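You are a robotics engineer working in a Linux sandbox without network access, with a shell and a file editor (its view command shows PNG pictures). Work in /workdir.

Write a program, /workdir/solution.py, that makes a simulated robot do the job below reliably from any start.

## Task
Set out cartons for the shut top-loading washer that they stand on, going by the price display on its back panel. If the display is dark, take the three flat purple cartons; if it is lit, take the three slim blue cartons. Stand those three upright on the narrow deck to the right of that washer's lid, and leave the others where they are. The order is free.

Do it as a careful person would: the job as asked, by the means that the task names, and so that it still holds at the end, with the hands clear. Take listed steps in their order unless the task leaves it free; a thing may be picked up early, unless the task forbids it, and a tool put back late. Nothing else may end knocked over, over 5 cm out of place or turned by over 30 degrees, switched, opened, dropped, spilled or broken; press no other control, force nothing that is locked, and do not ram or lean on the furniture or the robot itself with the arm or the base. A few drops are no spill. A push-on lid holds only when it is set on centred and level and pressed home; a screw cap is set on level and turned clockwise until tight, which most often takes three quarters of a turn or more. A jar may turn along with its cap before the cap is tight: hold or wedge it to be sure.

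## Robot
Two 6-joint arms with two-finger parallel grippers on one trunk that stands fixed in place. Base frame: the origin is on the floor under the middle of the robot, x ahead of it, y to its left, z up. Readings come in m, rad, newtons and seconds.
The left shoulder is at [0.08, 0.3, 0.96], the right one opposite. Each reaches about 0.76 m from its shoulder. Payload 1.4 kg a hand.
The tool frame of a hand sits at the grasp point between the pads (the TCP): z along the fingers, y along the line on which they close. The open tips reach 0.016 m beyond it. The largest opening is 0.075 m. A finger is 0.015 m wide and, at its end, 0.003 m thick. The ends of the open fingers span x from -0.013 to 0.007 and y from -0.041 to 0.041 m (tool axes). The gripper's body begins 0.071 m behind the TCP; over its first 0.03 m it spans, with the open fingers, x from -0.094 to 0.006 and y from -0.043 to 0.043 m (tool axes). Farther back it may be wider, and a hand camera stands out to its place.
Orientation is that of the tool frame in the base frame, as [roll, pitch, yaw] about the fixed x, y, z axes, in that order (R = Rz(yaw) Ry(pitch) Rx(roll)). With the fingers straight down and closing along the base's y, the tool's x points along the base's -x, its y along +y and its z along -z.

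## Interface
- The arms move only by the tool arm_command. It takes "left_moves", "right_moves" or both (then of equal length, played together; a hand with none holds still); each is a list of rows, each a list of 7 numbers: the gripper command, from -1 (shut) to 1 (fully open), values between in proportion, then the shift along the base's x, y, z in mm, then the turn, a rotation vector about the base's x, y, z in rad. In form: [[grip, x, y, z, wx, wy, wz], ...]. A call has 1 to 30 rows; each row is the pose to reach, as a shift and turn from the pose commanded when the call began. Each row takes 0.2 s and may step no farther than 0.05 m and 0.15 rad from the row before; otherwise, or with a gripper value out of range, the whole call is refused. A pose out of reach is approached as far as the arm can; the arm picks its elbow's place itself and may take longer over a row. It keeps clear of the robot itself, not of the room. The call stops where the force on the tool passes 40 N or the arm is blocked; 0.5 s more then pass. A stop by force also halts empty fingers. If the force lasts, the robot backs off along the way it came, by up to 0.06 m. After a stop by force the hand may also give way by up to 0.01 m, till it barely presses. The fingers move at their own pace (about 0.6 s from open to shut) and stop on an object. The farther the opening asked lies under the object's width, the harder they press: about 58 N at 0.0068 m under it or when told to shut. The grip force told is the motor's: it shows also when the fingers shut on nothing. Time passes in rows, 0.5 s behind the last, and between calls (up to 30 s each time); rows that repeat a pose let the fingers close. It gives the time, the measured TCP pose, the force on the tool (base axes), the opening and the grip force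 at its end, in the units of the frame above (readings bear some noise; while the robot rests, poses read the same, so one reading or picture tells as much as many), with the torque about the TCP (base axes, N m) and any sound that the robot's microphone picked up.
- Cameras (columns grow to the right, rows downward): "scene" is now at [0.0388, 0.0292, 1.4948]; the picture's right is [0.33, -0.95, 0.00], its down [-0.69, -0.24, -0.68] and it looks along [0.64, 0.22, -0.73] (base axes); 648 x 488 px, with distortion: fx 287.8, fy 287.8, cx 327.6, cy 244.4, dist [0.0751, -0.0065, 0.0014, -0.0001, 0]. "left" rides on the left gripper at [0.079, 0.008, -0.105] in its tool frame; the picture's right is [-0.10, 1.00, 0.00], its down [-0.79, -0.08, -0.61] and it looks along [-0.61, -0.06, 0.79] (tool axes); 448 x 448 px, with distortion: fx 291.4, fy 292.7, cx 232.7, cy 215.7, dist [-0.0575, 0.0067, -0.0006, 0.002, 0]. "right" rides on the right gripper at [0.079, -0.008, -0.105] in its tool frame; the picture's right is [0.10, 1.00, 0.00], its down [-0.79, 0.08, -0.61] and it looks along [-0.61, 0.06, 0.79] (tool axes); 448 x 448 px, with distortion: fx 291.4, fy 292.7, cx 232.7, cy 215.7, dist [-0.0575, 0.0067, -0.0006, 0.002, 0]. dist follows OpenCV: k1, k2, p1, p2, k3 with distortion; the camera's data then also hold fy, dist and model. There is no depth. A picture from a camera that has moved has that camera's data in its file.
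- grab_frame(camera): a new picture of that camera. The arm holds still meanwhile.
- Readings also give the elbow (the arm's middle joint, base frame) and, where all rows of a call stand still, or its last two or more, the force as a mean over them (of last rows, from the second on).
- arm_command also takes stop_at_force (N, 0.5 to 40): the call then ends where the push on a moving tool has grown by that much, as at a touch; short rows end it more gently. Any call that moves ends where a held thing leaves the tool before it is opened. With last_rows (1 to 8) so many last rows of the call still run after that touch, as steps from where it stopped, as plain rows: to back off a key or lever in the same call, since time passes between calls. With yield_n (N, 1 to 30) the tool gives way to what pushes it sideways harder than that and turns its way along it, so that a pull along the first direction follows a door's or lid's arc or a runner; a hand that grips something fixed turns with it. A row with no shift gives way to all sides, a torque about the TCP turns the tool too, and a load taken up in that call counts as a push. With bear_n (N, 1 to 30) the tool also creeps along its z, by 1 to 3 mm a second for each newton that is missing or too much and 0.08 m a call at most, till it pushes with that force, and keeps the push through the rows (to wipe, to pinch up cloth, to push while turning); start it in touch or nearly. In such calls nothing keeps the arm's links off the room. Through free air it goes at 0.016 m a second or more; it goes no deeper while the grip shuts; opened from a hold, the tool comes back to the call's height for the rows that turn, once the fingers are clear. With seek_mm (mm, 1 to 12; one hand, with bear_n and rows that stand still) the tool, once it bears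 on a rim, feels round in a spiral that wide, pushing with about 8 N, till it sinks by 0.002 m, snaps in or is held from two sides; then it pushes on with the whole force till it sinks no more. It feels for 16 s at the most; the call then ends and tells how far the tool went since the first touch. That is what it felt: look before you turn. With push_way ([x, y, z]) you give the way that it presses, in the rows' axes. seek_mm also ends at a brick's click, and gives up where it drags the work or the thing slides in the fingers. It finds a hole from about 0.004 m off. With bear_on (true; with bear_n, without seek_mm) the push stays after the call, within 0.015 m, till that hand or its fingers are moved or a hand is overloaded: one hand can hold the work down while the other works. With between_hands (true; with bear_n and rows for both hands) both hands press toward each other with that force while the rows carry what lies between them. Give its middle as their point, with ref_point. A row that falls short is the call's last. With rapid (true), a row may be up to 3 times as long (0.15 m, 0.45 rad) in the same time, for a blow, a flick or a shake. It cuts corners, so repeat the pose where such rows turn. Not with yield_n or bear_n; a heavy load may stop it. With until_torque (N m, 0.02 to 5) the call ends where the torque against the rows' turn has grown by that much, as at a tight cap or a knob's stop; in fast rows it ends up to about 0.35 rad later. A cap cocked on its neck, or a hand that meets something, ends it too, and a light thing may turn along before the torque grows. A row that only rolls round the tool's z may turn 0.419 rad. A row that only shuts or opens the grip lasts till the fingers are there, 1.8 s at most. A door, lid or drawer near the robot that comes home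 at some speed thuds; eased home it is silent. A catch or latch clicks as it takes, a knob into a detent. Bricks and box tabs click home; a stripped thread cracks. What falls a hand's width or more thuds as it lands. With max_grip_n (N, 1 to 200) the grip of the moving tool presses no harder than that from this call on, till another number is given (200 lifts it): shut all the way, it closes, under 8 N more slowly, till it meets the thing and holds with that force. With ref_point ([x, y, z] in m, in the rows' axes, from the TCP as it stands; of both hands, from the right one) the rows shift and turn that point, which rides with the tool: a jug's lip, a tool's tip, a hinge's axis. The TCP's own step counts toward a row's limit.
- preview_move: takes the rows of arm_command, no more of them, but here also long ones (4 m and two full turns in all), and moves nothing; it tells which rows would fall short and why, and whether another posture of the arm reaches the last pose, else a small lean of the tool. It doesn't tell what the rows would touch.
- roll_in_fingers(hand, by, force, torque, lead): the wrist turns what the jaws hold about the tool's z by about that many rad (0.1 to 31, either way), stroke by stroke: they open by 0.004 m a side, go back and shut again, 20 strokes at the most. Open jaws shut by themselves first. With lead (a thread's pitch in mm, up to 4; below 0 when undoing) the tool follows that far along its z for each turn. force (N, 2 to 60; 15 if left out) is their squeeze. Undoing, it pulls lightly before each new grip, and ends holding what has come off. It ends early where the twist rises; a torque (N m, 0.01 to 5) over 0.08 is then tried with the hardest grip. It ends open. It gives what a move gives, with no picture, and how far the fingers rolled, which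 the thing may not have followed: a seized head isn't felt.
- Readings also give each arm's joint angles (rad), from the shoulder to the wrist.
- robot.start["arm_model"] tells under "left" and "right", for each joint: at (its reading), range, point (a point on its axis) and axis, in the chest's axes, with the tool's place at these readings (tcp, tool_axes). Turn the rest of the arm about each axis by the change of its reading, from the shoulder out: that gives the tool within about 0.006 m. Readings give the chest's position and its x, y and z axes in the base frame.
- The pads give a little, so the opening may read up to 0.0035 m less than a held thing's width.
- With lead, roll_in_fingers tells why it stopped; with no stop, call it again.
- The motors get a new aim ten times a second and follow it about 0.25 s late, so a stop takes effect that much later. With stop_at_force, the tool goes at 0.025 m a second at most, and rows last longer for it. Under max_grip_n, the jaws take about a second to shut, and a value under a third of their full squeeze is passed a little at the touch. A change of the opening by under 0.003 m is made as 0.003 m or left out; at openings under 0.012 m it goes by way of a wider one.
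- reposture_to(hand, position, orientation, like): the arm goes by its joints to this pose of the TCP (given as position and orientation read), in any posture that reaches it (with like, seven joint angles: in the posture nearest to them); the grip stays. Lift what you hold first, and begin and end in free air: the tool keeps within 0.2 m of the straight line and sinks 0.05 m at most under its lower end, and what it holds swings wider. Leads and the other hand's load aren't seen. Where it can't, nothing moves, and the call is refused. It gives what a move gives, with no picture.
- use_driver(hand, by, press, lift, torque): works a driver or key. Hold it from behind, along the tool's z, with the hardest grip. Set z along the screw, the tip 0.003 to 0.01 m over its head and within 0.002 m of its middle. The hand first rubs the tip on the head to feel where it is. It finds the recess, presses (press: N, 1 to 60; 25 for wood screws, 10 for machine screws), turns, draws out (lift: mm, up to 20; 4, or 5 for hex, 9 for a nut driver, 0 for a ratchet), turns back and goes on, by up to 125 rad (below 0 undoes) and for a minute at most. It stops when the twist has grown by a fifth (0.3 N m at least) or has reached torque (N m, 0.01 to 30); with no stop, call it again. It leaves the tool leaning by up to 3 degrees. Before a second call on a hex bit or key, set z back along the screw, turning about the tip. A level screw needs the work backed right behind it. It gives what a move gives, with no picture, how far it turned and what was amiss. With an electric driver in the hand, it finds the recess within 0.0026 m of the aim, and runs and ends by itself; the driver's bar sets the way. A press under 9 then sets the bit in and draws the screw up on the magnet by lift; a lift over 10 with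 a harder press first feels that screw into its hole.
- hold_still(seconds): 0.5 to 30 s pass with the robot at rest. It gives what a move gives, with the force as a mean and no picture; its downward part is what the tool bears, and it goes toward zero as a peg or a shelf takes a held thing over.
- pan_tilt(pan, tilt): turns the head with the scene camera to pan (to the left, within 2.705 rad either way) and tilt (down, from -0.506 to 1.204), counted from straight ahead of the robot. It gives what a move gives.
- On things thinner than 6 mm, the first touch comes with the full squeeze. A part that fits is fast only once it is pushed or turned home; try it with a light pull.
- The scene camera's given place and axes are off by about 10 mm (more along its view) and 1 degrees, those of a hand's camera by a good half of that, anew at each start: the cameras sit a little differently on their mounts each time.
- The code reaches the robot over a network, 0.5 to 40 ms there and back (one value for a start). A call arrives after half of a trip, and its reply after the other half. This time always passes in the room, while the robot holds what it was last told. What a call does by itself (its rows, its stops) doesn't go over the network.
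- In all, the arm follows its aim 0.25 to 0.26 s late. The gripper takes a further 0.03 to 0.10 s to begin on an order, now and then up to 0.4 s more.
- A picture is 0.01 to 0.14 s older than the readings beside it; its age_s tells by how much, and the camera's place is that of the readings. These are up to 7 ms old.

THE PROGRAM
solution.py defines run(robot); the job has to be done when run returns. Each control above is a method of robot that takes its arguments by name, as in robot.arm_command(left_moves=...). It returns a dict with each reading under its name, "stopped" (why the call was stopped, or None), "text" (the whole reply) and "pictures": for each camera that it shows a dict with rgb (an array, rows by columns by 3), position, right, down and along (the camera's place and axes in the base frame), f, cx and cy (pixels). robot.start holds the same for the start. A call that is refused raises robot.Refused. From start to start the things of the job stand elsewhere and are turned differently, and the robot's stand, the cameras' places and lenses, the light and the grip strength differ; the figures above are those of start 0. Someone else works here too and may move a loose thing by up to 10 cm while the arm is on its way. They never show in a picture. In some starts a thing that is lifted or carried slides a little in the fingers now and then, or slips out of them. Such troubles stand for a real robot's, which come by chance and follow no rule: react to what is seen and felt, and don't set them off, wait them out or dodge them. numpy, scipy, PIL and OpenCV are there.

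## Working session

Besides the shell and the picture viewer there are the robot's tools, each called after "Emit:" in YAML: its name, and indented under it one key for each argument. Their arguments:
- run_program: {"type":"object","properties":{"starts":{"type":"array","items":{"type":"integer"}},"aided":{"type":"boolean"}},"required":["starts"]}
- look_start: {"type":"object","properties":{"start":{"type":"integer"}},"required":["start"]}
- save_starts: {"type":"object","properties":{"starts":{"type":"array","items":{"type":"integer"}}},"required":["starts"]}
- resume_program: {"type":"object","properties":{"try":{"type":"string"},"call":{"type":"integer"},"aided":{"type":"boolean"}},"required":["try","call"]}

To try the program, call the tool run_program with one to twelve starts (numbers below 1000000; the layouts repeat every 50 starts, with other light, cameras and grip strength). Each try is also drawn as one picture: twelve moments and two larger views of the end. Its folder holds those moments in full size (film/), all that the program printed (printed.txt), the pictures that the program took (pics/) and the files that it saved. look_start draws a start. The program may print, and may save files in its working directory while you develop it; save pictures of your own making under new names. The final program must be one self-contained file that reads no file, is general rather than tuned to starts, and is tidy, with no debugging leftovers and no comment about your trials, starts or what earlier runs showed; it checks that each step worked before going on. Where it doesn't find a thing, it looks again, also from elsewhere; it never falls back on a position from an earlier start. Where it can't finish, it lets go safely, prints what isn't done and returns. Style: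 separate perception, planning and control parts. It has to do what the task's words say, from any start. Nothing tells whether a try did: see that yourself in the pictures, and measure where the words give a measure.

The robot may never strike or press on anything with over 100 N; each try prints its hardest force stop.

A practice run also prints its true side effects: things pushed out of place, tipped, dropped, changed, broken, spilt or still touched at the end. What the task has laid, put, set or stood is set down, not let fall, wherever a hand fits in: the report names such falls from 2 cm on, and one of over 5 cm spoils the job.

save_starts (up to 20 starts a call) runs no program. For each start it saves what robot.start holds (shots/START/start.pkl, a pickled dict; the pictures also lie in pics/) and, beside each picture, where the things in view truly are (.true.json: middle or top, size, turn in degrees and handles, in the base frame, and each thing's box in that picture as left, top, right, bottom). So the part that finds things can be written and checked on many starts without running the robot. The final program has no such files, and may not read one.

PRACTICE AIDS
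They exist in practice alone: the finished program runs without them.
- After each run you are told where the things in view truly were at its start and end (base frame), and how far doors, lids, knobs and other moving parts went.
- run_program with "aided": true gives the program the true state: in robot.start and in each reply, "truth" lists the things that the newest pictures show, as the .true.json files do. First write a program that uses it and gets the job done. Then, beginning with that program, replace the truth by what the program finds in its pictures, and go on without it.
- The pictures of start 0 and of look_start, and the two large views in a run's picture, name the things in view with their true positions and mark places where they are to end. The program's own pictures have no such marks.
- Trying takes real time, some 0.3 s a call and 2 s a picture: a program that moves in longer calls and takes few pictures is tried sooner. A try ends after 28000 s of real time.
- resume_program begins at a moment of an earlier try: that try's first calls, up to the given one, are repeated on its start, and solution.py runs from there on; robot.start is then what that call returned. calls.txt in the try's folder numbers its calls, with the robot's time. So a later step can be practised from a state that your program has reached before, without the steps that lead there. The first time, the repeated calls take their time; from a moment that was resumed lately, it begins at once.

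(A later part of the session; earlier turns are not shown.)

```bash
cd /workdir && cat src/d_planning.py src/e_control.py
```

```text
# ======================================================================================
# Planning
# ======================================================================================

HOVER = 0.016     # height of a carried carton over the lid
STAND_OFF = 0.07  # of the hand from its grasp, before it goes in and after it has come out
UNFIT = 100.0     # costs from here on mean that something is out of reach or in the way
REGRASP = 4.0     # cost of setting a carton down on the way, to take it anew


def strain(value, least, ample):
    """A cost that is 0 with ample of something, 1 with the least that will do, and unfit below."""
    short = np.maximum(ample - value, 0) / (ample - least)
    return short ** 2 + UNFIT * short * (short > 1)


def posture_cost(arm, joints, reach):
    return 3 * strain(reach, 0.004, 0.04) + 2 * strain(arm.joint_room(joints), 0.04, 0.3)


def crowding_cost(spheres, obstacles, ample=0.035):
    return 6 * strain(clearance(spheres, obstacles), 0.004, ample)


def best_curve(start, end, spread, state_cost):
    """A short, smooth curve between two states that avoids costly ones, and its cost.

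    A start in a tight place is excused, as long as the curve leaves it without making matters worse.
    """
    random = np.random.default_rng(0)
    basis = BSpline([0, 0, 0, 0.25, 0.5, 0.75, 1, 1, 1], np.eye(6), 2)

    def costs(controls, samples):
        curves = basis(np.linspace(0, 1, samples)) @ controls
        steps = np.linalg.norm(np.diff(curves, axis=1) / spread, axis=-1)
        on_the_way = state_cost(curves)
        leaving = np.linalg.norm((curves - start) / spread, axis=-1) < 0.3
        excused = leaving & (on_the_way < on_the_way[:, :1] + 20)
        on_the_way[excused] = np.minimum(on_the_way[excused], 10)
        worse = np.maximum(on_the_way[:, 1:], on_the_way[:, :-1])
        return (steps * (0.5 + 0.3 * worse)).sum(1) + 0.03 * samples * (steps ** 2).sum(1) + worse.max(1)

    def varied(controls, scale):
        """Copies with some control points jolted, together and each by itself, or drawn straighter."""
        count, freedoms = len(controls), len(start)
        noise = random.normal(size=(count, 1, freedoms)) + 0.7 * random.normal(size=(count, 4, freedoms))
        noise *= scale * spread * (random.random((count, 1, freedoms)) < 0.5)
        slack = (controls[:, :-2] + controls[:, 2:]) / 2 - controls[:, 1:-1]
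        change = np.where(random.random((count, 1, 1)) < 0.25, slack * random.random(slack.shape), noise)
        controls[:, 1:-1] += change * (random.random((count, 4, 1)) < 0.4 + 0.5 * scale)
        return controls

    best = start + np.array([0, 1, 3, 5, 7, 8])[None, :, None] / 8 * (end - start)
    for scale in np.geomspace(1.2, 0.08, 12):
        tries = np.vstack([best, varied(best[random.integers(len(best), size=round(40 + 80 * scale))], scale)])
        best = tries[np.argsort(costs(tries, 36))[:4]]
    final = costs(best, 120)
    return basis(np.linspace(0, 1, 400)) @ best[final.argmin()], final.min()


def plan_reach(arm, start, end, opening, obstacles):
    """Tool poses that take the empty hand from one pose to another, and their cost."""
    def state_cost(joints):
        return (posture_cost(arm, joints, arm.reach_left(joints))
                + crowding_cost(arm.spheres(joints, opening), obstacles, 0.06))

    spread = np.array([0.3, 0.4, 0.4, 0.4, 0.4, 0.5])
    curve, cost = best_curve(arm.solve(start)[0], arm.solve(end)[0], spread, state_cost)
    return arm.forward(curve)[0], cost


def hovering(kind, poses):
    """The poses of standing cartons, raised to the height at which they are carried."""
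    return shifted(poses, np.multiply.outer(Washer.LID_TOP + HOVER + kind.half[2] - poses[..., 2, 3], UP))


def plan_carry(arm, kind, hold, start, end, scene):
    """Tool poses that carry a carton, upright and low, from one pose to another, and their cost."""
    def state_cost(places):
        poses = level_frame(places)
        joints, reach = arm.solve(poses @ hold)
        load = placed_spheres(poses, kind.spheres)
        bulk = np.concatenate([load, arm.spheres(joints, 2 * kind.half[1])], -2)
        return (posture_cost(arm, joints, reach) + crowding_cost(bulk, scene.obstacles(), 0.025)
                + crowding_cost(bulk, scene.washer.surfaces(), HOVER - 0.002)
                + np.minimum(crowding_cost(bulk, scene.unseen, 0.02), 5)
                + np.minimum(crowding_cost(load, overhead, 0.02), 4)
                + 80 * (places[..., 2] - end[2, 3]).clip(0))

    overhead = [Box(box.half + UP, box.pose) for box in scene.obstacles()]  # where a slipping carton would hit them
    curve, cost = best_curve(place_of(start), place_of(end), np.array([0.08, 0.08, 0.03, 0.5]), state_cost)
    return level_frame(curve) @ hold, cost


def parking_pose(arm):
    """Out to the side, clear of the washers and of the head camera's view."""
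    return arm.forward(np.array([-0.9, -0.1, 1.65, 0.95, np.pi / 2, 0]))[0]


def lookout_pose(arm, washer):
    """Above the cartons' height and short of the lid, with the hand's camera aimed across it."""
    to_lid = (washer.pose[:3, 3] - arm.base)[:2]
    place = arm.base[:2] + unit(to_lid) * np.clip(np.linalg.norm(to_lid) - 0.25, 0.28, 0.4)
    return level_frame([*place, 1.13, np.arctan2(to_lid[1], to_lid[0])]) @ pointing(np.radians(55))


def ways_out(tools):
    """Shifts from tool poses to their stand-offs: back along the fingers, or straight up."""
    back = -tools[..., :3, 2]
    return STAND_OFF * np.stack([back, np.broadcast_to(UP, back.shape)], -2)


def access_cost(arm, tools, opening, scene):
    """The cost, for each of the ways out, of going to tool poses with open fingers and lifting from there."""
    shifts = ways_out(tools)[..., None, :] * np.linspace(0, 1, 3)[:, None]
    joints, reach = arm.solve(shifted(tools[..., None, None, :, :], shifts))
    lifting = posture_cost(arm, *arm.solve(shifted(tools, HOVER * UP)))
    costs = np.maximum(posture_cost(arm, joints, reach).max(-1), lifting[..., None]) + (0, 0.3)
    usable = costs < UNFIT
    spheres = arm.spheres(joints[usable], opening)
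    costs[usable] += (crowding_cost(spheres, scene.obstacles()) + crowding_cost(spheres, scene.washer.surfaces(), 0.025)
                      + np.minimum(crowding_cost(spheres, scene.unseen, 0.02), 2)).max(-1)
    return costs


def put_cost(arm, kind, holds, spots, scene):
    """The cost of standing a carton at each spot, for each hold and each way out."""
    crowding = crowding_cost(placed_spheres(spots, kind.spheres) + (0, 0, 0, 0.008), scene.obstacles())
    crowding += np.minimum(crowding_cost(placed_spheres(spots, kind.spheres), scene.unseen, 0.02), UNFIT)
    return access_cost(arm, spots[:, None] @ holds, kind.openings[-1], scene) + crowding[:, None, None]


@dataclass(frozen=True, eq=False)
class Grasp:
    arm: Arm
    carton: Carton
    hold: np.ndarray     # the tool in the axes of the carton, once that is held
    tool: np.ndarray     # where the fingers shut
    way_out: np.ndarray  # from there to the stand-off
    opening: float
    cost: float


def plan_grasps(arm, carton, scene, failed=()):
    """The best grasp of a carton for each of its kind's holds.

    Where the hand cannot line up with the carton it comes at it askew, and the fingers turn it.
    """
    kind, holds = carton.kind, carton.kind.holds
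    skews, ends = grid(np.radians(np.arange(-35, 36, 5)), (0, np.pi)).T
    tools = (carton.pose @ frame(turn=ends[:, None] * UP))[:, None] @ holds
    tools = nudged(tools, np.multiply.outer(skews, (0, 0, 0, *UP))[:, None])
    steepness = np.arcsin(-holds[:, 2, 2].clip(-1, 1))
    awkward = (0.6 * (steepness - 0.8) ** 2 + 0.5 * (holds[:, 2, 0] > 0.01) + 40 * (holds[:, 2, 3] - holds[:, 2, 3].min())
               + (5 * np.abs(skews) + 20 * skews ** 2)[:, None])
    for other in failed:
        awkward = awkward + 5 * np.exp(-((tools - other.tool)[..., :3, :] ** 2 * (8, 8, 8, 400)).sum((-1, -2)))
    costs = []
    for opening in kind.openings:
        fit = clearance(placed_spheres(tools, arm.hand_spheres(opening)), [carton])
        costs.append(access_cost(arm, tools, opening, scene.without(carton))
                     + (awkward + 3 * strain(fit, 0.001, 0.02))[..., None])
    grasps = []
    for index, options in enumerate(np.moveaxis(costs, 2, 0)):
        opening, variant, way = np.unravel_index(options.argmin(), options.shape)
        tool = tools[variant, index]
        grasps.append(Grasp(arm, carton, holds[index], tool, ways_out(tool)[way], kind.openings[opening],
                            options.min()))
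    return grasps


@dataclass(frozen=True, eq=False)
class Move:
    """A grasp, and the spots where that carton may be stood, with what each costs from there on."""
    grasp: Grasp
    spots: np.ndarray
    prospects: np.ndarray


def cut_short(move, origin, place, washer):
    """The move, changed so that it ends as near as can be to the place where the carton now is."""
    kind, steps = move.grasp.carton.kind, np.arange(-0.06, 0.07, 0.02)
    here = place_of(relative(washer.pose, place))[[0, 1, 3]]
    around = level_frame(washer.standing_places(kind, here + grid(steps, steps, (0,))))
    refuges = np.array([origin, *around[washer.lid_margin(kind, around) > 0.005]])
    spots = np.vstack([move.spots, refuges])
    prospects = np.concatenate([move.prospects, np.full(len(refuges), move.prospects.min() + REGRASP)])
    turns = np.abs(wrapped(np.arctan2(spots[:, 1, 0], spots[:, 0, 0]) - place_of(place)[3]))
    return Move(move.grasp, spots, prospects + 40 * distance(spots, place) + 4 * turns)


def choose_spot(move, hold, scene, favourite=None):
    """The best of a move's spots for a carton held in this way, the way out from it, and the cost."""
    arm, kind = move.grasp.arm, move.grasp.carton.kind
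    prospects = move.prospects + (0 if favourite is None else 2 * (move.spots != favourite).any((1, 2)))
    costs = put_cost(arm, kind, hold[None], move.spots, scene)[:, 0] + prospects[:, None]
    spot, way = np.unravel_index(costs.argmin(), costs.shape)
    return move.spots[spot], ways_out(move.spots[spot] @ hold)[way], costs.min()


def plan_delivery(move, hold, place, scene, favourite=None):
    """For a carton that is held at this place: its spot, the way out from that, the route there and the cost."""
    arm, kind = move.grasp.arm, move.grasp.carton.kind
    spot, way_out, cost = choose_spot(move, hold, scene, favourite)
    end = hovering(kind, spot)
    route, carrying = plan_carry(arm, kind, hold, upright(place, max(place[2, 3], end[2, 3])), end, scene)
    return spot, way_out, route, cost + 0.5 * carrying


class Planner:
    """Finds the next move, so that the cartons that are still waiting also find room on the deck."""

    def __init__(self, arms, scene, waiting):
        self.arms, self.scene, self.waiting, self.kind = arms, scene, waiting, waiting[0].kind
        spots = self._spots(np.arange(-0.16, 0.16, 0.02), Washer.DECK_MIDDLE[1] + np.arange(-3, 4) / 100, 15)
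        edging = 4 * strain(scene.washer.deck_margin(self.kind, spots), 0.008, 0.035)
        spots, edging = spots[edging < UNFIT], edging[edging < UNFIT]
        puts = self._put_table(spots, scene.without(*waiting)) + edging[:, None]
        kept = np.argsort(puts.min(1))[:400]
        self.deck, self.edging, self.puts = spots[kept], edging[kept], puts[kept]

    def _spots(self, xs, ys, degrees):
        spots = grid(xs, ys, np.radians(np.arange(0, 360, degrees)))
        return level_frame(self.scene.washer.standing_places(self.kind, spots))

    def _put_table(self, spots, scene):
        """Costs by spot and by grip, the grips being all holds of the one arm and then of the other."""
        return np.hstack([put_cost(arm, self.kind, self.kind.holds, spots, scene).min(-1) for arm in self.arms])

    def _grasps(self, carton, scene, failed=()):
        grasps = [grasp for arm in self.arms for grasp in plan_grasps(arm, carton, scene, failed)]
        return grasps, np.array([grasp.cost for grasp in grasps])

    @cached_property
    def _clashes(self):
        """The cost of using one spot of the deck (columns) when another one (rows) is taken."""
        arms, holds = np.divmod(self.puts.argmin(1), len(self.kind.holds))
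        hands = np.array([placed_spheres(spot @ self.kind.holds[hold],
                                         self.arms[arm].hand_spheres(self.kind.openings[-1]))
                          for spot, arm, hold in zip(self.deck, arms, holds)])
        bulk = np.concatenate([hands, placed_spheres(self.deck, self.kind.spheres) + (0, 0, 0, 0.008)], 1)
        return np.array([crowding_cost(bulk, [Box(self.kind.half, spot)]) for spot in self.deck])

    def _rest_cost(self, rest):
        """For each spot of the deck, the least cost of bringing the rest there once it is taken."""
        values = []
        for carton in rest:
            picks = self._grasps(carton, self.scene.without(*self.waiting))[1]
            regrasped = min(picks.min(), UNFIT / 4) + REGRASP + 2 + self.puts.min(1)
            values.append(np.minimum((picks + self.puts).min(1), regrasped) + self._clashes)
        if len(values) < 2:
            return values[0].min(1) if values else np.zeros(len(self.deck))
        either_order = np.minimum(self._clashes, self._clashes.T)
        return np.array([(one[:, None] + other + either_order).min() for one, other in zip(*values)])

    def _moves(self, carton, failed):
        """The best way to take a carton straight to the deck and, if it promises more, to the lid first."""
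        around = self.scene.without(carton)
        grasps, picks = self._grasps(carton, self.scene, failed)
        rest = self._rest_cost([other for other in self.waiting if other is not carton])
        onward = (self._put_table(self.deck, around) + (self.edging + rest)[:, None]).min(0)
        yield Move(grasps[np.argmin(picks + onward)], self.deck, self.edging + rest)
        if picks.min() + REGRASP + onward.min() < (picks + onward).min():
            lid = self._spots(np.arange(-0.12, 0.15, 0.035), np.arange(-0.16, 0.17, 0.04), 30)
            lid = lid[self.scene.washer.lid_margin(self.kind, lid) > 0.01]
            puts = self._put_table(lid, around)
            prospects = (puts + onward).min(1) + REGRASP
            yield Move(grasps[np.argmin(picks + (puts + prospects[:, None]).min(0))], lid, prospects)

    def _total_cost(self, move):
        grasp = move.grasp
        if grasp.cost >= UNFIT:
            return UNFIT
        place = grasp.tool @ np.linalg.inv(grasp.hold)
        return grasp.cost + plan_delivery(move, grasp.hold, place, self.scene.without(grasp.carton))[-1]

    def best_move(self, failed):
        """The move to make next, shunning grasps like the failed ones; None if there is none."""
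        moves = [move for carton in self.waiting for move in self._moves(carton, failed)]
        costs = [self._total_cost(move) for move in moves]
        return moves[np.argmin(costs)] if min(costs) < UNFIT else None


# ======================================================================================
# Control
# ======================================================================================

ROW_TIME, ROWS_A_CALL = 0.2, 30
BRISK, STEADY, SLOW = 0.2, 0.09, 0.05  # speeds of the hand
GRIP_FORCE, TOUCH_FORCE = 15.0, 18.0
JOINT_LAG = np.array([0.003, 0.011, 0.005, 0.007, 0.005, 0.003])  # by which a moving joint trails its command
SAG, LOADED_SAG = 0.002, 0.007


class Interrupted(Exception):
    """A step did not go as planned, so the scene has to be looked at anew."""


class Head:
    """The head camera."""

    def __init__(self, robot):
        self.robot = robot
        self.pose = None  # its true pose, once that has been measured where it now looks

    def turn(self, pan, tilt):
        self.robot.pan_tilt(pan=float(pan), tilt=float(tilt))
        self.pose = None

    def picture(self):
        picture = Picture(self.robot.grab_frame(camera="scene")["pictures"]["scene"])
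        if self.pose is not None:
            picture.pose = self.pose
        return picture


class Hand:
    """One arm's hand: where it is, where it has been told to be, and its camera."""

    def __init__(self, robot, arm):
        self.robot, self.arm = robot, arm
        self._note(robot.start)
        self.commanded, self.opening, self.lead = self.reading, Arm.FULL_OPENING, np.zeros(6)
        self.mount = calibrate_mount(Picture(robot.start["pictures"][arm.name]), self.reading, self.width)
        self.located = False

    def _note(self, reply):
        name = self.arm.name
        turn = Rotation.from_euler("xyz", reply[f"{name}_orientation"]).as_rotvec()
        self.reading = frame(reply[f"{name}_position"], turn)
        self.width = reply[f"{name}_gripper_width"]

    @property
    def pose(self):
        return self.arm.as_true(self.reading)

    @property
    def is_shut(self):
        return self.opening == 0

    def spheres(self):
        return self.arm.spheres(self.arm.solve(self.pose)[0], self.width)

    def _send(self, poses, **options):
        """Commands the poses, one to a row. Returns why the arm stopped early, if it did."""
        grip = 2 * self.opening / Arm.FULL_OPENING - 1
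        for first in range(0, len(poses), ROWS_A_CALL):
            part = poses[first:first + ROWS_A_CALL]
            rows = [[grip, *(difference(pose, self.commanded) * np.repeat((1000, 1), 3)).tolist()]
                    for pose in part]
            try:
                reply = self.robot.arm_command(**{f"{self.arm.name}_moves": rows}, **options)
            except self.robot.Refused as refusal:
                return f"a move was refused ({refusal})"
            self._note(reply)
            if reply["stopped"] or distance(self.reading, part[-1]) > 0.045:
                way = np.vstack([straight(a, b) for a, b in zip([self.commanded, *part], part)])
                self.commanded = way[distance(way, self.reading).argmin()]
                return reply["stopped"] or "the arm fell short"
            self.commanded = part[-1]
        return None

    def _glide(self, poses, speed):
        """Goes through closely spaced commanded poses, with a gentle start and end."""
        covered = travel(poses)
        count = int(covered[-1] / (speed * ROW_TIME)) + 3
        pace = np.minimum(np.minimum(np.arange(count) + 1, count - np.arange(count)), 3)
        marks = np.cumsum(pace) / pace.sum() * covered[-1]
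        stop = self._send(poses[np.minimum(np.searchsorted(covered, marks), len(poses) - 1)])
        if stop:
            raise Interrupted(stop)

    def _commands(self, route):
        """What to command so that the tool goes from where it is along a route, though the joints stick and sag."""
        route = np.vstack([straight(self.pose, route[0]), route])
        joints, leads = self.arm.solve(route)[0], [self.lead]
        for step in np.diff(joints, axis=0):
            leads.append(np.clip(leads[-1] + 3 * step, -JOINT_LAG, JOINT_LAG))
        self.lead = leads[-1]
        poses = shifted(self.arm.as_read(joints + leads), (LOADED_SAG if self.is_shut else SAG) * UP)
        return nudged(poses, np.exp(-travel(route) / 0.15)[:, None] * difference(self.commanded, poses[0]))

    def follow(self, route, speed):
        """Takes the tool along closely spaced poses."""
        self._glide(self._commands(route), speed)

    def move_to(self, goal, tolerance=0.003):
        """Goes straight to a pose, making up for how far the soft joints leave the tool from it."""
        for _ in range(3):
            if travel(np.array([self.pose, goal]))[-1] > tolerance + 0.004 or distance(self.pose, goal) > tolerance:
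                self.follow(goal[None], SLOW)

    def lower_until_borne(self):
        """Goes down in short steps till what is held stands on something, and then stops pressing."""
        heights = [self.pose[2, 3]]
        while len(heights) < 3 or heights[-3] - heights[-1] > 0.003:
            if len(heights) > 20:
                raise Interrupted("there is nothing under the carton")
            self._send(self._commands(shifted(self.pose, -0.005 * UP)[None])[[50, 99]], stop_at_force=TOUCH_FORCE)
            heights.append(self.pose[2, 3])
        self.lead = np.zeros(6)
        self._glide(straight(self.commanded, self.reading), SLOW)

    def set_fingers(self, opening):
        self.opening = opening
        self._send([self.commanded] * 3, max_grip_n=GRIP_FORCE)

    def picture(self):
        picture = Picture(self.robot.grab_frame(camera=self.arm.name)["pictures"][self.arm.name], close_up=True)
        if self.mount is None:
            self.mount = calibrate_mount(picture, self.reading, self.width)
        mount = relative(self.reading, picture.pose) if self.mount is None else self.mount
        picture.pose = self.pose @ mount
        return picture

    def look(self, scene, held=None):
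        """Takes a picture, learns from it where the hand truly is, and returns what it shows."""
        picture = self.picture()
        mount = relative(self.pose, picture.pose)
        doubt = (0.005, 0.012) if self.located else (0.01, 0.04)
        sighting = locate_hand(picture, self.pose, mount, self.arm.hand_spheres(self.width), scene, doubt, held)
        if sighting.tool is not None:
            self.arm.learn(self.reading, sighting.tool)
            self.located = True
        return sighting
```

```bash
cd /workdir && cat src/f_job.py src/z_dev.py build.sh tr.sh t_load.py; ls runs
```

```text
# ======================================================================================
# The job
# ======================================================================================

MOST_MOVES = 20
LEG = 0.14          # of a carry, between two looks at the carton in the fingers
SAFE_GRIP = 0.014   # least depth of the grasp point under the carton's top for carrying on


class Unfinished(Exception):
    """The job cannot be done."""


class Job:
    def __init__(self, robot):
        self.robot, self.head = robot, Head(robot)
        self.hands = {arm: Hand(robot, arm) for arm in (Arm("left", 1), Arm("right", -1))}
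        self.washer = self.kind = self.scene = self.overview = None
        self.failed = []

    # ---- Finding things

    def find_washer(self, picture):
        """Locates the washer, turning the head if need be, and returns the picture that shows it."""
        for pan, tilt in ((0, 0.8), (0.5, 0.8), (-0.5, 0.8), (0, 0.55), (None, None)):
            found = locate_washer(picture)
            if found:
                self.washer, self.head.pose = found
                picture.pose = self.head.pose
                return picture
            if pan is not None:
                self.head.turn(pan, tilt)
                picture = self.head.picture()
        raise Unfinished("no shut washer with cartons on it was found")

    def prepare(self):
        """Finds the washer, clears the view of it, reads its display and locates the hands."""
        eye = self.find_washer(Picture(self.robot.start["pictures"]["scene"])).pose[:3, 3]
        for hand in self.hands.values():
            rise = Washer.TOP + 0.09 - hand.pose[2, 3]
            if rise > 0:
                hand.follow(shifted(hand.pose, (-0.02, 0, rise))[None], STEADY)
            self.go_above(hand, parking_pose(hand.arm))
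        x, y, z = self.washer.room_for_cartons().pose[:3, 3] - eye
        self.head.turn(np.arctan2(y, x), np.arctan2(-z, np.hypot(x, y)))
        lit = display_is_lit(self.find_washer(self.head.picture()), self.washer)
        if lit is None:
            raise Unfinished("the washer's display could not be read")
        self.kind = SLIM_BLUE if lit else FLAT_PURPLE
        print(f"The display is {'lit' if lit else 'dark'}: the {self.kind.name} cartons are wanted.")
        self.scene = Scene(self.washer, [], [])
        self.survey()
        self.look_from_hands()

    def update_scene(self, picture):
        tall = find_cartons(picture, self.washer, SLIM_BLUE, self.scene.of_kind(SLIM_BLUE))
        flat = find_cartons(picture, self.washer, FLAT_PURPLE, self.scene.of_kind(FLAT_PURPLE), tall)
        on_lid = [carton for carton in tall if self.washer.deck_margin(SLIM_BLUE, carton.pose) < 0]
        unseen = hidden_places(self.head.pose[:3, 3], on_lid) if len(flat) < CARTONS_OF_A_KIND else []
        self.scene = Scene(self.washer, tall + flat, unseen)

    def survey(self):
        """Finds the cartons with the head camera."""
        self.overview = self.head.picture()
        self.update_scene(self.overview)

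    def look_from_hands(self):
        """Lets each hand's camera find its own place, and any wanted carton that the head does not see."""
        for hand in self.hands.values():
            self.go_above(hand, lookout_pose(hand.arm, self.washer))
            if hand.look(self.scene).tool is not None and self.missing():
                self.update_scene(hand.picture())
            self.go_above(hand, parking_pose(hand.arm))

    def missing(self):
        return CARTONS_OF_A_KIND - len(self.scene.of_kind(self.kind))

    def waiting(self):
        return [carton for carton in self.scene.of_kind(self.kind)
                if self.washer.deck_margin(self.kind, carton.pose) < 0]

    def check_undisturbed(self, hand, *handled):
        """Makes sure, with the head camera, that the cartons are still where the survey found them."""
        screen = np.vstack([hand.spheres(), *(placed_spheres(pose, self.kind.spheres) for pose in handled)])
        if has_changed(self.head.picture(), self.overview, self.washer, screen):
            raise Interrupted("something on the washer has been moved")

    # ---- Moving the empty hands

    def go_above(self, hand, goal):
        """Takes a hand to a pose, keeping out of the whole space where cartons may stand."""
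        obstacles = [*self.washer.surfaces(), *self.washer.fittings(), self.washer.room_for_cartons()]
        hand.follow(plan_reach(hand.arm, hand.pose, goal, hand.opening, obstacles)[0], BRISK)

    def route_to(self, hand, goal):
        obstacles = [*self.washer.surfaces(), *self.scene.obstacles()]
        return plan_reach(hand.arm, hand.pose, goal, hand.opening, obstacles)

    def withdraw(self, hand, way_out=None):
        """Opens the fingers, draws them clear of the carton that they may be around, and parks the hand."""
        if hand.is_shut:
            hand.set_fingers(self.kind.openings[-1])
        if way_out is not None:
            hand.follow(shifted(hand.pose, way_out)[None], SLOW)
        hand.follow(self.route_to(hand, parking_pose(hand.arm))[0], BRISK)

    # ---- Moving a carton

    def aim(self, hand, grasp):
        """The grasp's tool pose, corrected by where the hand's camera now sees the carton."""
        sighting = hand.look(self.scene)
        if sighting.tool is None or grasp.carton not in sighting.cartons:
            raise Interrupted("the carton is not where it was seen")
        return sighting.cartons[grasp.carton] @ relative(grasp.carton.pose, grasp.tool)

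    def approach(self, hand, grasp):
        """Brings the hand to the grasp's stand-off and returns where it is to shut."""
        hand.opening = grasp.opening
        route, cost = self.route_to(hand, shifted(grasp.tool, grasp.way_out))
        if cost >= UNFIT:
            raise Interrupted("there is no clear way to the carton")
        gaps = clearance(hand.arm.spheres(hand.arm.solve(route)[0], hand.opening), self.scene.cartons)
        pause = np.clip(np.argmax(gaps < 0.08), 20, len(route) - 20)
        hand.follow(route[:pause + 1], BRISK)
        self.check_undisturbed(hand)
        hand.follow(route[pause:], STEADY)
        self.check_undisturbed(hand)
        return self.aim(hand, grasp)

    def take(self, hand, grasp, tool):
        """Goes in and shuts the fingers on the carton. Returns how it is then held."""
        hand.move_to(shifted(tool, grasp.way_out))
        hand.follow(tool[None], SLOW)
        tool = self.aim(hand, grasp)
        hand.move_to(tool)
        self.check_undisturbed(hand)
        hold = relative(tool @ np.linalg.inv(grasp.hold), hand.pose)
        hand.set_fingers(0)
        return hold

    def holds_carton(self, hand):
        return hand.is_shut and -0.005 < hand.width - 2 * self.kind.half[1] < 0.02

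    def hold_of(self, hand, hold, scene):
        """How the carton now sits in the fingers; the hand's own place is measured along with it."""
        if not self.holds_carton(hand):
            raise Interrupted("the carton is not in the fingers")
        sighting = hand.look(scene, Carton(self.kind.half, np.linalg.inv(hold), self.kind))
        return hold if sighting.hold is None else sighting.hold

    def carry(self, hand, move, hold):
        """Brings the held carton over one of the move's spots. Returns spot, way out and hold.

        The way is cut short where it proves blocked, or once the carton has slid too far in the fingers.
        """
        scene, spot, shortened = self.scene.without(move.grasp.carton), None, False
        hold = self.hold_of(hand, hold, scene)
        origin = upright(hand.pose @ np.linalg.inv(hold), move.grasp.carton.pose[2, 3])
        hand.move_to(hovering(self.kind, origin) @ hold, 0.005)
        for _ in range(10):
            hold = self.hold_of(hand, hold, scene)
            place = hand.pose @ np.linalg.inv(hold)
            spot, way_out, route, cost = plan_delivery(move, hold, place, scene, spot)
            slid = hold[2, 3] > max(self.kind.half[2] - SAFE_GRIP, move.grasp.hold[2, 3] + 0.008)
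            if (slid or cost >= UNFIT) and not shortened:
                move, shortened = cut_short(move, origin, place, self.washer), True
                spot, way_out, route, cost = plan_delivery(move, hold, place, scene)
            way = travel(route)
            if way[-1] < 0.03:
                return spot, way_out, hold
            hand.move_to(route[0], 0.008)
            hand.follow(route[way <= way[-1] / np.ceil(way[-1] / LEG)], STEADY)
        raise Interrupted("the carton did not get to its place")

    def make_move(self, move):
        grasp, hand = move.grasp, self.hands[move.grasp.arm]
        way_out = None
        try:
            tool = self.approach(hand, grasp)
            way_out = grasp.way_out
            hold = self.take(hand, grasp, tool)
            way_out = STAND_OFF * UP
            spot, way_out, hold = self.carry(hand, move, hold)
            hand.move_to(shifted(spot, 0.012 * UP) @ hold)
            self.scene = self.scene.with_moved(grasp.carton, spot)
        except Interrupted as why:
            print(f"Starting this carton anew: {why}.")
            self.failed.append(grasp)
        if self.holds_carton(hand):
            hand.lower_until_borne()
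        self.withdraw(hand, way_out)

    def do(self):
        self.prepare()
        for _ in range(MOST_MOVES):
            self.survey()
            if self.missing() and not self.waiting():
                self.look_from_hands()
            if not self.waiting():
                break
            move = Planner(list(self.hands), self.scene, self.waiting()).best_move(self.failed)
            if move is None:
                raise Unfinished("no way was found to bring the remaining cartons to the deck")
            self.make_move(move)
        if self.missing() or self.waiting():
            raise Unfinished(f"{self.missing() + len(self.waiting())} of the cartons do not stand on the deck")


def run(robot):
    try:
        Job(robot).do()
        print("Done: the three cartons stand on the deck.")
    except (Unfinished, Interrupted) as why:
        print(f"Not done: {why}.")


# ---------------- dev
import pickle, time, traceback
LOG=[]; TRACE=[]; SEEN=set(); PLANS=[]; TRUE={}
np.set_printoptions(suppress=True,linewidth=200,precision=1)
def say(*a): TRACE.append(' '.join(map(str,a)))
def hd(T): return round(np.degrees(np.arctan2(-T[0,1],T[1,1])))
def pl(T): return f"{(1000*(T[:3,3]-TRUE.get('shift',0))).round().astype(int).tolist()}{hd(T)}"
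class Spy:
    def __init__(s,r): s._r=r; s.start=r.start; s.Refused=r.Refused; LOG.append(('start',{},r.start)); s.note(r.start)
    def note(s,rep):
        for t in rep.get('truth') or []:
            if t['name']=='washer five lid': TRUE['lid']=np.array([*t['centre'][:2],0])
        now=[(t['name'][:3],*(1000*np.array(t['centre'])).round().astype(int).tolist(),round(t['yaw']),t.get('tilt')) for t in rep.get('truth') or [] if 'box' in t['name']]
        new=[t for t in now if t not in SEEN]; SEEN.update(now)
        if new: say('   truth',len(LOG)-1,*new)
    def __getattr__(s,n):
        f=getattr(s._r,n)
        def g(**kw):
            rep=f(**kw); LOG.append((n,kw,rep))
            if rep.get('stopped'): say('   STOP',len(LOG)-1,rep['t'],rep['stopped'][:100])
            snd=[k for k in rep if 'sound' in k or 'hear' in k or 'micro' in k]
            if snd: say('   SOUND',len(LOG)-1,[rep[k] for k in snd])
            if n=='grab_frame': s.note(rep)
            return rep
        return g
def wrap(owner,name,after):
    f=getattr(owner,name) if owner else globals()[name]
    def g(*a,**k):
        try: r=f(*a,**k)
        except Interrupted as e: say('  INT in',name,len(LOG)-1,e); raise
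        after(r,*a); return r
    if owner: setattr(owner,name,g)
    else: globals()[name]=g
FITS=[]
wrap(None,'fit_edges',lambda r,*a:FITS.append(r))
def on_look(r,pic,tool,mount,screen,scene,doubt,held=None):
    f=FITS[-1]; e=f.values
    say('  look',len(LOG)-1,'OK' if r.tool is not None else 'FAIL',(e[:3]*1000).round().astype(int),np.degrees(e[3:6]),' '.join(f'{m}/{v}' for m,v in zip(f.matched,f.visible)),
        ('held' if r.hold is not None else 'NOHOLD') if held else [ (difference(p,c.pose)[[0,1,5]]*(1000,1000,57.3)).round().astype(int).tolist() for c,p in r.cartons.items() if c.kind is SLIM_BLUE])
    LOOKS.append((len(LOG)-1,tool,mount,screen,scene.washer.pose,[(c.kind.name,c.pose) for c in scene.cartons],doubt,held.pose if held else None))
LOOKS=[]
wrap(None,'locate_hand',on_look)
def on_survey(r,j,pic):
    if 'lid' in TRUE: TRUE['shift']=j.washer.pose[:3,3]-TRUE['lid']
    say('survey',len(LOG)-1,[pl(c.pose) for c in j.scene.of_kind(j.kind)],len(j.scene.cartons),'margins',[round(1000*float(j.washer.deck_margin(c.kind,c.pose))) for c in j.scene.of_kind(j.kind) if c not in j.waiting()])
wrap(Job,'update_scene',on_survey)
def on_move(m,P,failed):
    PLANS.append(([(a.name,a.side,a.errors) for a in P.arms],P.scene.washer.pose,[(c.kind.name,c.pose) for c in P.scene.cartons],[(b.half,b.pose) for b in P.scene.unseen]))
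    if m is None: return
    g=m.grasp; say('MOVE',g.arm.name,pl(g.carton.pose),'dip',round(np.degrees(np.arctan2(-g.hold[2,2],g.hold[0,2]))),'skew',(hd(g.tool)-hd(g.carton.pose)+90)%180-90,'open',g.opening,'up' if g.way_out[2]>.069 else '','cost',round(g.cost,1),'to','deck' if m.spots[0,2,3]<.98 else 'LID')
wrap(Planner,'best_move',on_move)
wrap(None,'cut_short',lambda *a:say('  CUT SHORT'))
wrap(None,'plan_delivery',lambda r,m,hold,place,*a:say('  plan',pl(r[0]),'cost',round(r[3],1)) if CARRYING else None)
CARRYING=[]
_c=Job.carry
def carry(*a):
    CARRYING.append(1)
    try: return _c(*a)
    finally: CARRYING.clear()
Job.carry=carry
wrap(Hand,'set_fingers',lambda r,h,o:say('  fingers',len(LOG)-1,o,'->',h.width,pl(h.pose)))
def on_lower(r,h):
    say('  lowered',len(LOG)-1,pl(h.pose),'F',[LOG[k][2][h.arm.name+'_force'][2].round(1).item() if hasattr(LOG[k][2][h.arm.name+'_force'][2],'round') else LOG[k][2][h.arm.name+'_force'][2] for k in range(-5,0) if LOG[k][0]=='arm_command'])
    if 'lid' in TRUE: h.picture()
wrap(Hand,'lower_until_borne',on_lower)
def on_hold(r,j,h,*a):
    c=h.pose@np.linalg.inv(r); say('  est',len(LOG)-1,pl(c),'tilt',np.degrees(c[2,:2]).round(),'hold',(r[:3,3]*1000).round(),'w',h.width)
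wrap(Job,'hold_of',on_hold)
for n in('approach','take','carry','withdraw'): wrap(Job,n,lambda *a:None)
_run=run
def run(robot):
    try: _run(Spy(robot))
    except Exception: say(traceback.format_exc()); raise
    finally:
        pickle.dump((LOG,LOOKS),open('log.pkl','wb')); pickle.dump(PLANS,open('plans.pkl','wb')); open('trace.txt','w').write('\n'.join(TRACE)+'\n')
#!/bin/bash
cd /workdir; cat src/[a-y]_*.py > lib.py
if [ "$1" == final ]; then cp lib.py solution.py; elif [ "$1" == dev ]; then cat lib.py src/z_dev.py > solution.py; fi
#!/bin/bash
# short trace
grep -v "^  look .* OK\|^  plan" runs/$1/trace.txt | sed "s/('dry'[^)]*)//g; s/'dye', //g; s/'//g; s/, /,/g" | grep -v "^   truth [0-9]* *$" | cut -c1-${2:-170}
from looks import *
import glob,time
np.set_printoptions(suppress=True,linewidth=200,precision=1)
for r in sorted(glob.glob(sys.argv[1])):
    LOG,LOOKS=pickle.load(open(r+'/log.pkl','rb')); out=r[5:]
    for L in LOOKS:
        if L[7] is None: continue
        d,pic,sc,h,res=redo(LOG,L)
        if res.hold is None: out+=f' | {L[0]} None'; continue
        e=(difference(res.hold,np.linalg.inv(h.pose))*np.repeat((1000,57.3),3)).round().astype(int)
        c=(res.tool if res.tool is not None else L[1])@np.linalg.inv(res.hold)
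        T=[t for t in LOG[L[0]][2].get('truth',[]) if 'dye' in t['name']]
        t=min(T,key=lambda t:np.linalg.norm(t['centre']-c[:3,3]),default=None)
        dz=1000*(c[2,3]-t["centre"][2]) if t else 0
        if abs(dz)>5 or abs(e[2])>5: out+=f' | {L[0]} s{e[2]} e{dz:.0f}'
    print(out)
002_start1
005_start0
006_start0
007_start0
008_start21
008_start23
008_start36
008_start42
008_start49
008_start7
009_start0
009_start36
010_start0
010_start36
011_start1
011_start2
011_start3
011_start4
011_start5
011_start6
012_start36
012_start40
012_start6
013_start10
013_start11
013_start12
013_start13
013_start14
013_start7
013_start8
013_start9
```

```bash
cd /workdir && cat looks.py tops.py; ./tr.sh 013_start7; echo; ./tr.sh 013_start8
```

```text
# python looks.py run idx... : draws the fitted models on the hand pictures
from lib import *
import sys,pickle,lib
def overlay(pic,rgb,bodies,poses,screen=None,S=1):
    im=cv2.resize(np.ascontiguousarray(rgb[...,::-1]),None,fx=S,fy=S,interpolation=cv2.INTER_CUBIC)
    im=(255*(im/255.)**0.7).astype(np.uint8)
    sm,ow=visible_edges(pic,bodies,np.array(poses),screen)
    px=pic.project(transform(np.array(poses)[ow],sm[:,None,:3])[:,0])
    for p,o in zip(px,ow): cv2.circle(im,tuple(int(v) for v in (p+.5)*S),1,(0,0,255) if o<len(bodies)-1 else (0,255,255),-1)
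    return im
def redo(LOG,L):
    i,tool,mount,screen,W,C,doubt,held=L
    d=list(LOG[i][2]['pictures'].values())[0]; pic=Picture(d,True)
    K={k.name:k for k in KINDS}
    sc=Scene(Washer(W),[Carton(K[n].half,p,K[n]) for n,p in C],[])
    h=None if held is None else Carton(SLIM_BLUE.half,held,SLIM_BLUE)
    return d,pic,sc,h,locate_hand(pic,tool,mount,screen,sc,doubt,h)
if __name__=='__main__':
    LOG,LOOKS=pickle.load(open(f'runs/{sys.argv[1]}/log.pkl','rb')); ims=[]
    for L in LOOKS:
        if str(L[0]) not in sys.argv[2:]: continue
        d,pic,sc,h,r=redo(LOG,L); i,tool,mount,screen=L[:4]
        T=r.tool if r.tool is not None else tool
        bodies=[Washer,*[c.kind for c in sc.cartons]]; poses=[relative(T@mount,p) for p in [sc.washer.pose,*[r.cartons.get(c,c.pose) for c in sc.cartons]]]
        if h: bodies.append(h.kind); poses.append(relative(mount,np.linalg.inv(r.hold) if r.hold is not None else h.pose))
        im=overlay(pic,d['rgb'],bodies,poses,placed_spheres(np.linalg.inv(mount),screen))
        cv2.putText(im,str(i),(5,20),0,.6,(255,255,255),2); ims.append(im)
    while len(ims)%3 and len(ims)>3: ims.append(0*ims[0])
    cv2.imwrite('w/looks.png',np.vstack([np.hstack(ims[k:k+3]) for k in range(0,len(ims),3)]))
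from looks import *
ims=[]
for a in sys.argv[1:]:
    r,i=a.split(':'); LOG,LOOKS=pickle.load(open(f'runs/{r}/log.pkl','rb'))
    L=[L for L in LOOKS if L[0]==int(i)][0]; d,pic,sc,h,res=redo(LOG,L); mount,screen=L[2:4]
    im=overlay(pic,(255*(d['rgb']/255.)**.7).astype(np.uint8),[h.kind],[relative(mount,np.linalg.inv(res.hold) if res.hold is not None else h.pose)],placed_spheres(np.linalg.inv(mount),screen))
    ch=np.repeat((pic.channels[0]*100+30).clip(0,255).astype(np.uint8)[...,None],3,2)
    ims.append(np.vstack([im[100:400,130:330],ch[100:400,130:330]]))
cv2.imwrite('w/looks.png',np.hstack(ims))
   truth 0 (431,123,984,7,0) (458,207,984,166,0) (566,271,984,-75,0)   
survey 5 [[431,124,984]9,[460,207,984]164,[566,272,984]-74] 5 margins []
survey 12 [[431,124,984]9,[460,207,984]165,[566,272,984]-74] 5 margins []
MOVE right [431,124,984]9 dip 30 skew 0 open 0.075  cost 0.1 to deck
  fingers 22 0 -> 0.0341 [412,123,1008]9
   truth 23 (431,126,984,8,0)
  est 23 [432,124,985]8 tilt [1. 0.] hold [-20.  -0.  24.] w 0.0341
   truth 26 (431,126,998,8,1)
  est 26 [432,124,999]8 tilt [-0.  0.] hold [-20.  -0.  23.] w 0.0341
   truth 28 (438,26,1000,7,1)
  est 28 [440,27,1001]7 tilt [-2. -0.] hold [-21.  -0.  23.] w 0.0341
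   truth 30 (544,-23,996,11,1)
  est 30 [547,-23,996]11 tilt [1. 0.] hold [-20.  -0.  23.] w 0.0341
   truth 32 (653,-71,999,15,2)
  est 32 [656,-69,999]14 tilt [0. 0.] hold [-19.  -0.  24.] w 0.0341
  lowered 39 [645,-72,996]16 F [0.9,1.8,2.3,4.6,-0.3]
   truth 40 (662,-69,973,16,0)
  fingers 41 0.06 -> 0.0601 [645,-73,996]16
survey 44 [[665,-69,973]17,[460,207,984]164,[566,272,984]-74] 5 margins [29]
MOVE left [460,207,984]164 dip 30 skew 0 open 0.075  cost 0.0 to deck
  fingers 55 0 -> 0.0341 [440,213,1007]-14
  est 56 [459,207,985]-15 tilt [1. 0.] hold [-20.   1.  22.] w 0.0341
   truth 59 (456,207,999,166,1)
  est 59 [458,206,1000]-15 tilt [-1. -0.] hold [-20.   1.  22.] w 0.0341
   truth 61 (483,118,998,168,1)
  est 61 [486,119,999]-11 tilt [-0.  1.] hold [-20.   0.  22.] w 0.0341
   truth 63 (497,19,997,173,1)
  est 63 [500,19,999]-6 tilt [-0.  1.] hold [-20.   0.  22.] w 0.0341
   truth 65 (515,-80,999,179,1)
  est 65 [521,-83,998]-1 tilt [0. 1.] hold [-20.   0.  22.] w 0.0341
  lowered 72 [500,-80,1001]0 F [1.6,1.7,2.0,2.1,-1.7]
   truth 73 (514,-81,974,180,2)
  fingers 74 0.06 -> 0.0601 [500,-80,1001]0
   truth 77 (513,-82,973,-180,0)
survey 77 [[514,-83,973]1,[664,-69,973]17,[566,272,984]-75] 5 margins [29,30]
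MOVE left [566,272,984]-75 dip 30 skew 15 open 0.075  cost 3.1 to deck
  fingers 87 0 -> 0.0344 [563,290,1009]-60
   truth 88 (571,274,984,-61,0)
  look 88 FAIL [1 0 0] [ 0.2 -0.3 -0.2] 56/66 0/0 0/0 1/4 14/93 87/110 held
  est 88 [572,273,985]-62 tilt [ 0. -0.] hold [-20.   0.  24.] w 0.0344
   truth 90 (568,274,996,-61,1)
  look 90 FAIL [ 0 -1  4] [ 0.2  0.5 -0.1] 56/67 0/0 0/0 4/7 9/96 92/111 held
  est 90 [569,273,997]-62 tilt [-0. -1.] hold [-20.   0.  24.] w 0.0344
   truth 92 (508,168,985,-68,1)
  est 92 [508,167,1007]-69 tilt [0. 0.] hold [-15.   1.  19.] w 0.0341
   truth 94 (449,51,984,-78,1)
  est 94 [448,52,1013]-78 tilt [1. 1.] hold [-14.   0.  13.] w 0.0344
   truth 96 (402,-68,977,-90,5)
  est 96 [401,-70,1003]-90 tilt [-3.  1.] hold [-14.  -0.  13.] w 0.0341
  lowered 102 [400,-64,1012]-92 F [6.4,8.2,9.9,9.9,1.5]
   truth 103 (401,-77,973,-92,1)
  fingers 104 0.06 -> 0.0605 [401,-63,1014]-92
   truth 107 (403,-77,973,-92,0)
survey 107 [[513,-83,973]0,[403,-79,973]-90,[664,-69,973]17] 6 margins [29,6,30]

   truth 0 (555,30,984,-17,0) (687,-9,984,-13,0) (524,200,984,-104,0)
survey 7 [[688,-10,984]-12,[557,29,984]-16,[525,201,984]-105] 6 margins []
survey 14 [[688,-10,984]-12,[557,29,984]-16,[525,201,984]-105] 6 margins []
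MOVE right [525,201,984]-105 dip 10 skew -20 open 0.075 up cost 7.1 to deck
  look 19 FAIL [ 5 -1 -4] [-0.4  0.7 -0.4] 31/39 0/0 0/0 16/92 0/0 0/0 0/0 []
  INT in approach 19 the carton is not where it was seen
survey 21 [[688,-10,984]-12,[557,29,984]-16,[525,201,984]-105] 6 margins []
MOVE right [557,29,984]-16 dip 10 skew 0 open 0.075  cost 0.8 to deck
  fingers 34 0 -> 0.0343 [539,36,1021]-17
  est 35 [562,33,991]-18 tilt [2. 0.] hold [-17.   0.  39.] w 0.0343
   truth 37 (554,29,991,-16,2)
  est 37 [566,35,1003]-17 tilt [-1. -1.] hold [-18.  -0.  38.] w 0.0343
   truth 39 (590,-84,987,-16,2)
  est 39 [593,-83,987]-16 tilt [ 2. -1.] hold [-17.  -0.  39.] w 0.0343
   truth 42 (665,-162,995,-8,5)
  est 42 [665,-164,993]-8 tilt [-1. -0.] hold [-16.  -0.  40.] w 0.0343
   truth 44 (768,-224,996,0,5)
  est 44 [771,-225,998]0 tilt [-4.  1.] hold [-19.  -0.  38.] w 0.0343
  lowered 53 [740,-230,1009]-1 F [-0.3,-0.5,2.2,-0.4,0.6]
   truth 54 (747,-235,973,0,0)
  fingers 55 0.06 -> 0.0602 [740,-230,1009]-1
survey 58 [[750,-236,973]1,[689,-10,984]-13,[525,201,984]-105] 6 margins [26]
MOVE right [525,201,984]-105 dip 20 skew -10 open 0.075  cost 6.3 to deck
  fingers 70 0 -> 0.0343 [515,184,1010]61
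   truth 71 (524,202,984,-118,1)
  est 71 [523,207,985]62 tilt [0. 1.] hold [-27.  -0.  26.] w 0.0343
   truth 74 (522,202,997,-118,1)
  est 74 [519,208,998]62 tilt [-0.  0.] hold [-26.  -0.  26.] w 0.0343
   truth 76 (424,108,1000,-131,1)
  est 76 [421,110,998]49 tilt [ 1. -0.] hold [-23.   0.  28.] w 0.0343
   truth 78 (417,-28,1006,-151,3)
  est 78 [413,-28,1007]29 tilt [ 0. -0.] hold [-22.   0.  30.] w 0.0343
   truth 80 (511,-130,995,-167,5)
  est 80 [514,-129,997]12 tilt [-4.  0.] hold [-25.   0.  27.] w 0.0343
   truth 83 (611,-218,993,-179,2)
  est 83 [611,-219,992]1 tilt [-3. -1.] hold [-22.   0.  29.] w 0.0343
  lowered 90 [599,-219,1003]-1 F [1.4,1.3,1.8,3.2,-0.2]
   truth 91 (622,-219,974,179,2)
  fingers 92 0.06 -> 0.0602 [599,-219,1003]-1
   truth 95 (623,-218,973,179,0)
survey 95 [[750,-236,973]0,[625,-220,973]-1,[689,-10,984]-13] 6 margins [26,41]
MOVE left [689,-10,984]-13 dip 20 skew 0 open 0.075  cost 2.9 to deck
  fingers 106 0 -> 0.0343 [670,-5,1006]-12
   truth 107 (688,-9,984,-13,0)
  est 107 [691,-11,984]-12 tilt [ 2. -0.] hold [-19.   0.  21.] w 0.0343
   truth 110 (689,-10,997,-13,2)
  est 110 [691,-12,997]-12 tilt [-1.  0.] hold [-19.   0.  21.] w 0.0343
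   truth 112 (600,-61,994,-33,3)
  est 112 [600,-62,996]-32 tilt [-1. -0.] hold [-19.   0.  21.] w 0.0343
   truth 114 (535,-134,998,-54,2)
  est 114 [534,-135,998]-54 tilt [-1.  0.] hold [-19.   0.  21.] w 0.0343
   truth 116 (500,-215,998,-75,3)
  est 116 [498,-217,1000]-74 tilt [-1. -1.] hold [-19.   0.  21.] w 0.0343
  lowered 122 [496,-205,995]-76 F [-0.3,0.9,0.9,2.0,1.0]
   truth 123 (502,-222,973,-76,1)
  fingers 124 0.06 -> 0.0602 [496,-204,995]-76
   truth 127 (503,-222,973,-76,0)
survey 127 [[750,-236,973]0,[503,-224,973]-75,[623,-219,973]-1] 6 margins [26,8,41]
```

```bash
cd /workdir && for s in 7 8 9 10 11 12 13 14; do echo "== $s"; cat runs/013_start$s/printed.txt; grep -n "INT\|STOP\|FAIL\|CUT\|NOHOLD" runs/013_start$s/trace.txt | cut -c1-170; done
```

```text
== 7
The display is lit: the slim blue cartons are wanted.
Starting this carton anew: the arm fell short.
Done: the three cartons stand on the deck.
65:  look 88 FAIL [1 0 0] [ 0.2 -0.3 -0.2] 56/66 0/0 0/0 1/4 14/93 87/110 held
68:  look 90 FAIL [ 0 -1  4] [ 0.2  0.5 -0.1] 56/67 0/0 0/0 4/7 9/96 92/111 held
== 8
The display is lit: the slim blue cartons are wanted.
Starting this carton anew: the carton is not where it was seen.
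Done: the three cartons stand on the deck.
9:  look 19 FAIL [ 5 -1 -4] [-0.4  0.7 -0.4] 31/39 0/0 0/0 16/92 0/0 0/0 0/0 []
10:  INT in approach 19 the carton is not where it was seen
== 9
The display is lit: the slim blue cartons are wanted.
Done: the three cartons stand on the deck.
== 10
The display is lit: the slim blue cartons are wanted.
Done: the three cartons stand on the deck.
37:  look 62 FAIL [-4  1  3] [ 0.  -0.  -0.1] 19/66 17/26 0/0 9/31 10/39 22/68 92/105 held
88:  CUT SHORT
== 11
The display is lit: the slim blue cartons are wanted.
Done: the three cartons stand on the deck.
58:  look 73 FAIL [-2  0  0] [ 0.5  0.3 -0.1] 38/38 0/0 0/0 0/0 0/0 85/101 held
== 12
The display is lit: the slim blue cartons are wanted.
Done: the three cartons stand on the deck.
49:  CUT SHORT
== 13
The display is lit: the slim blue cartons are wanted.
Done: the three cartons stand on the deck.
== 14
The display is lit: the slim blue cartons are wanted.
Done: the three cartons stand on the deck.
47:  look 62 OK [-1 -1 -1] [-0.  -0.3 -0. ] 74/81 0/0 41/58 0/0 0/0 35/39 30/34 NOHOLD
```

```bash
cd /workdir && export OMP_NUM_THREADS=1 && python looks.py 013_start7 88 90 92 94 96 && cp w/looks.png w/l1.png && python looks.py 013_start8 19 35 37
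```

```text
(no output)
```

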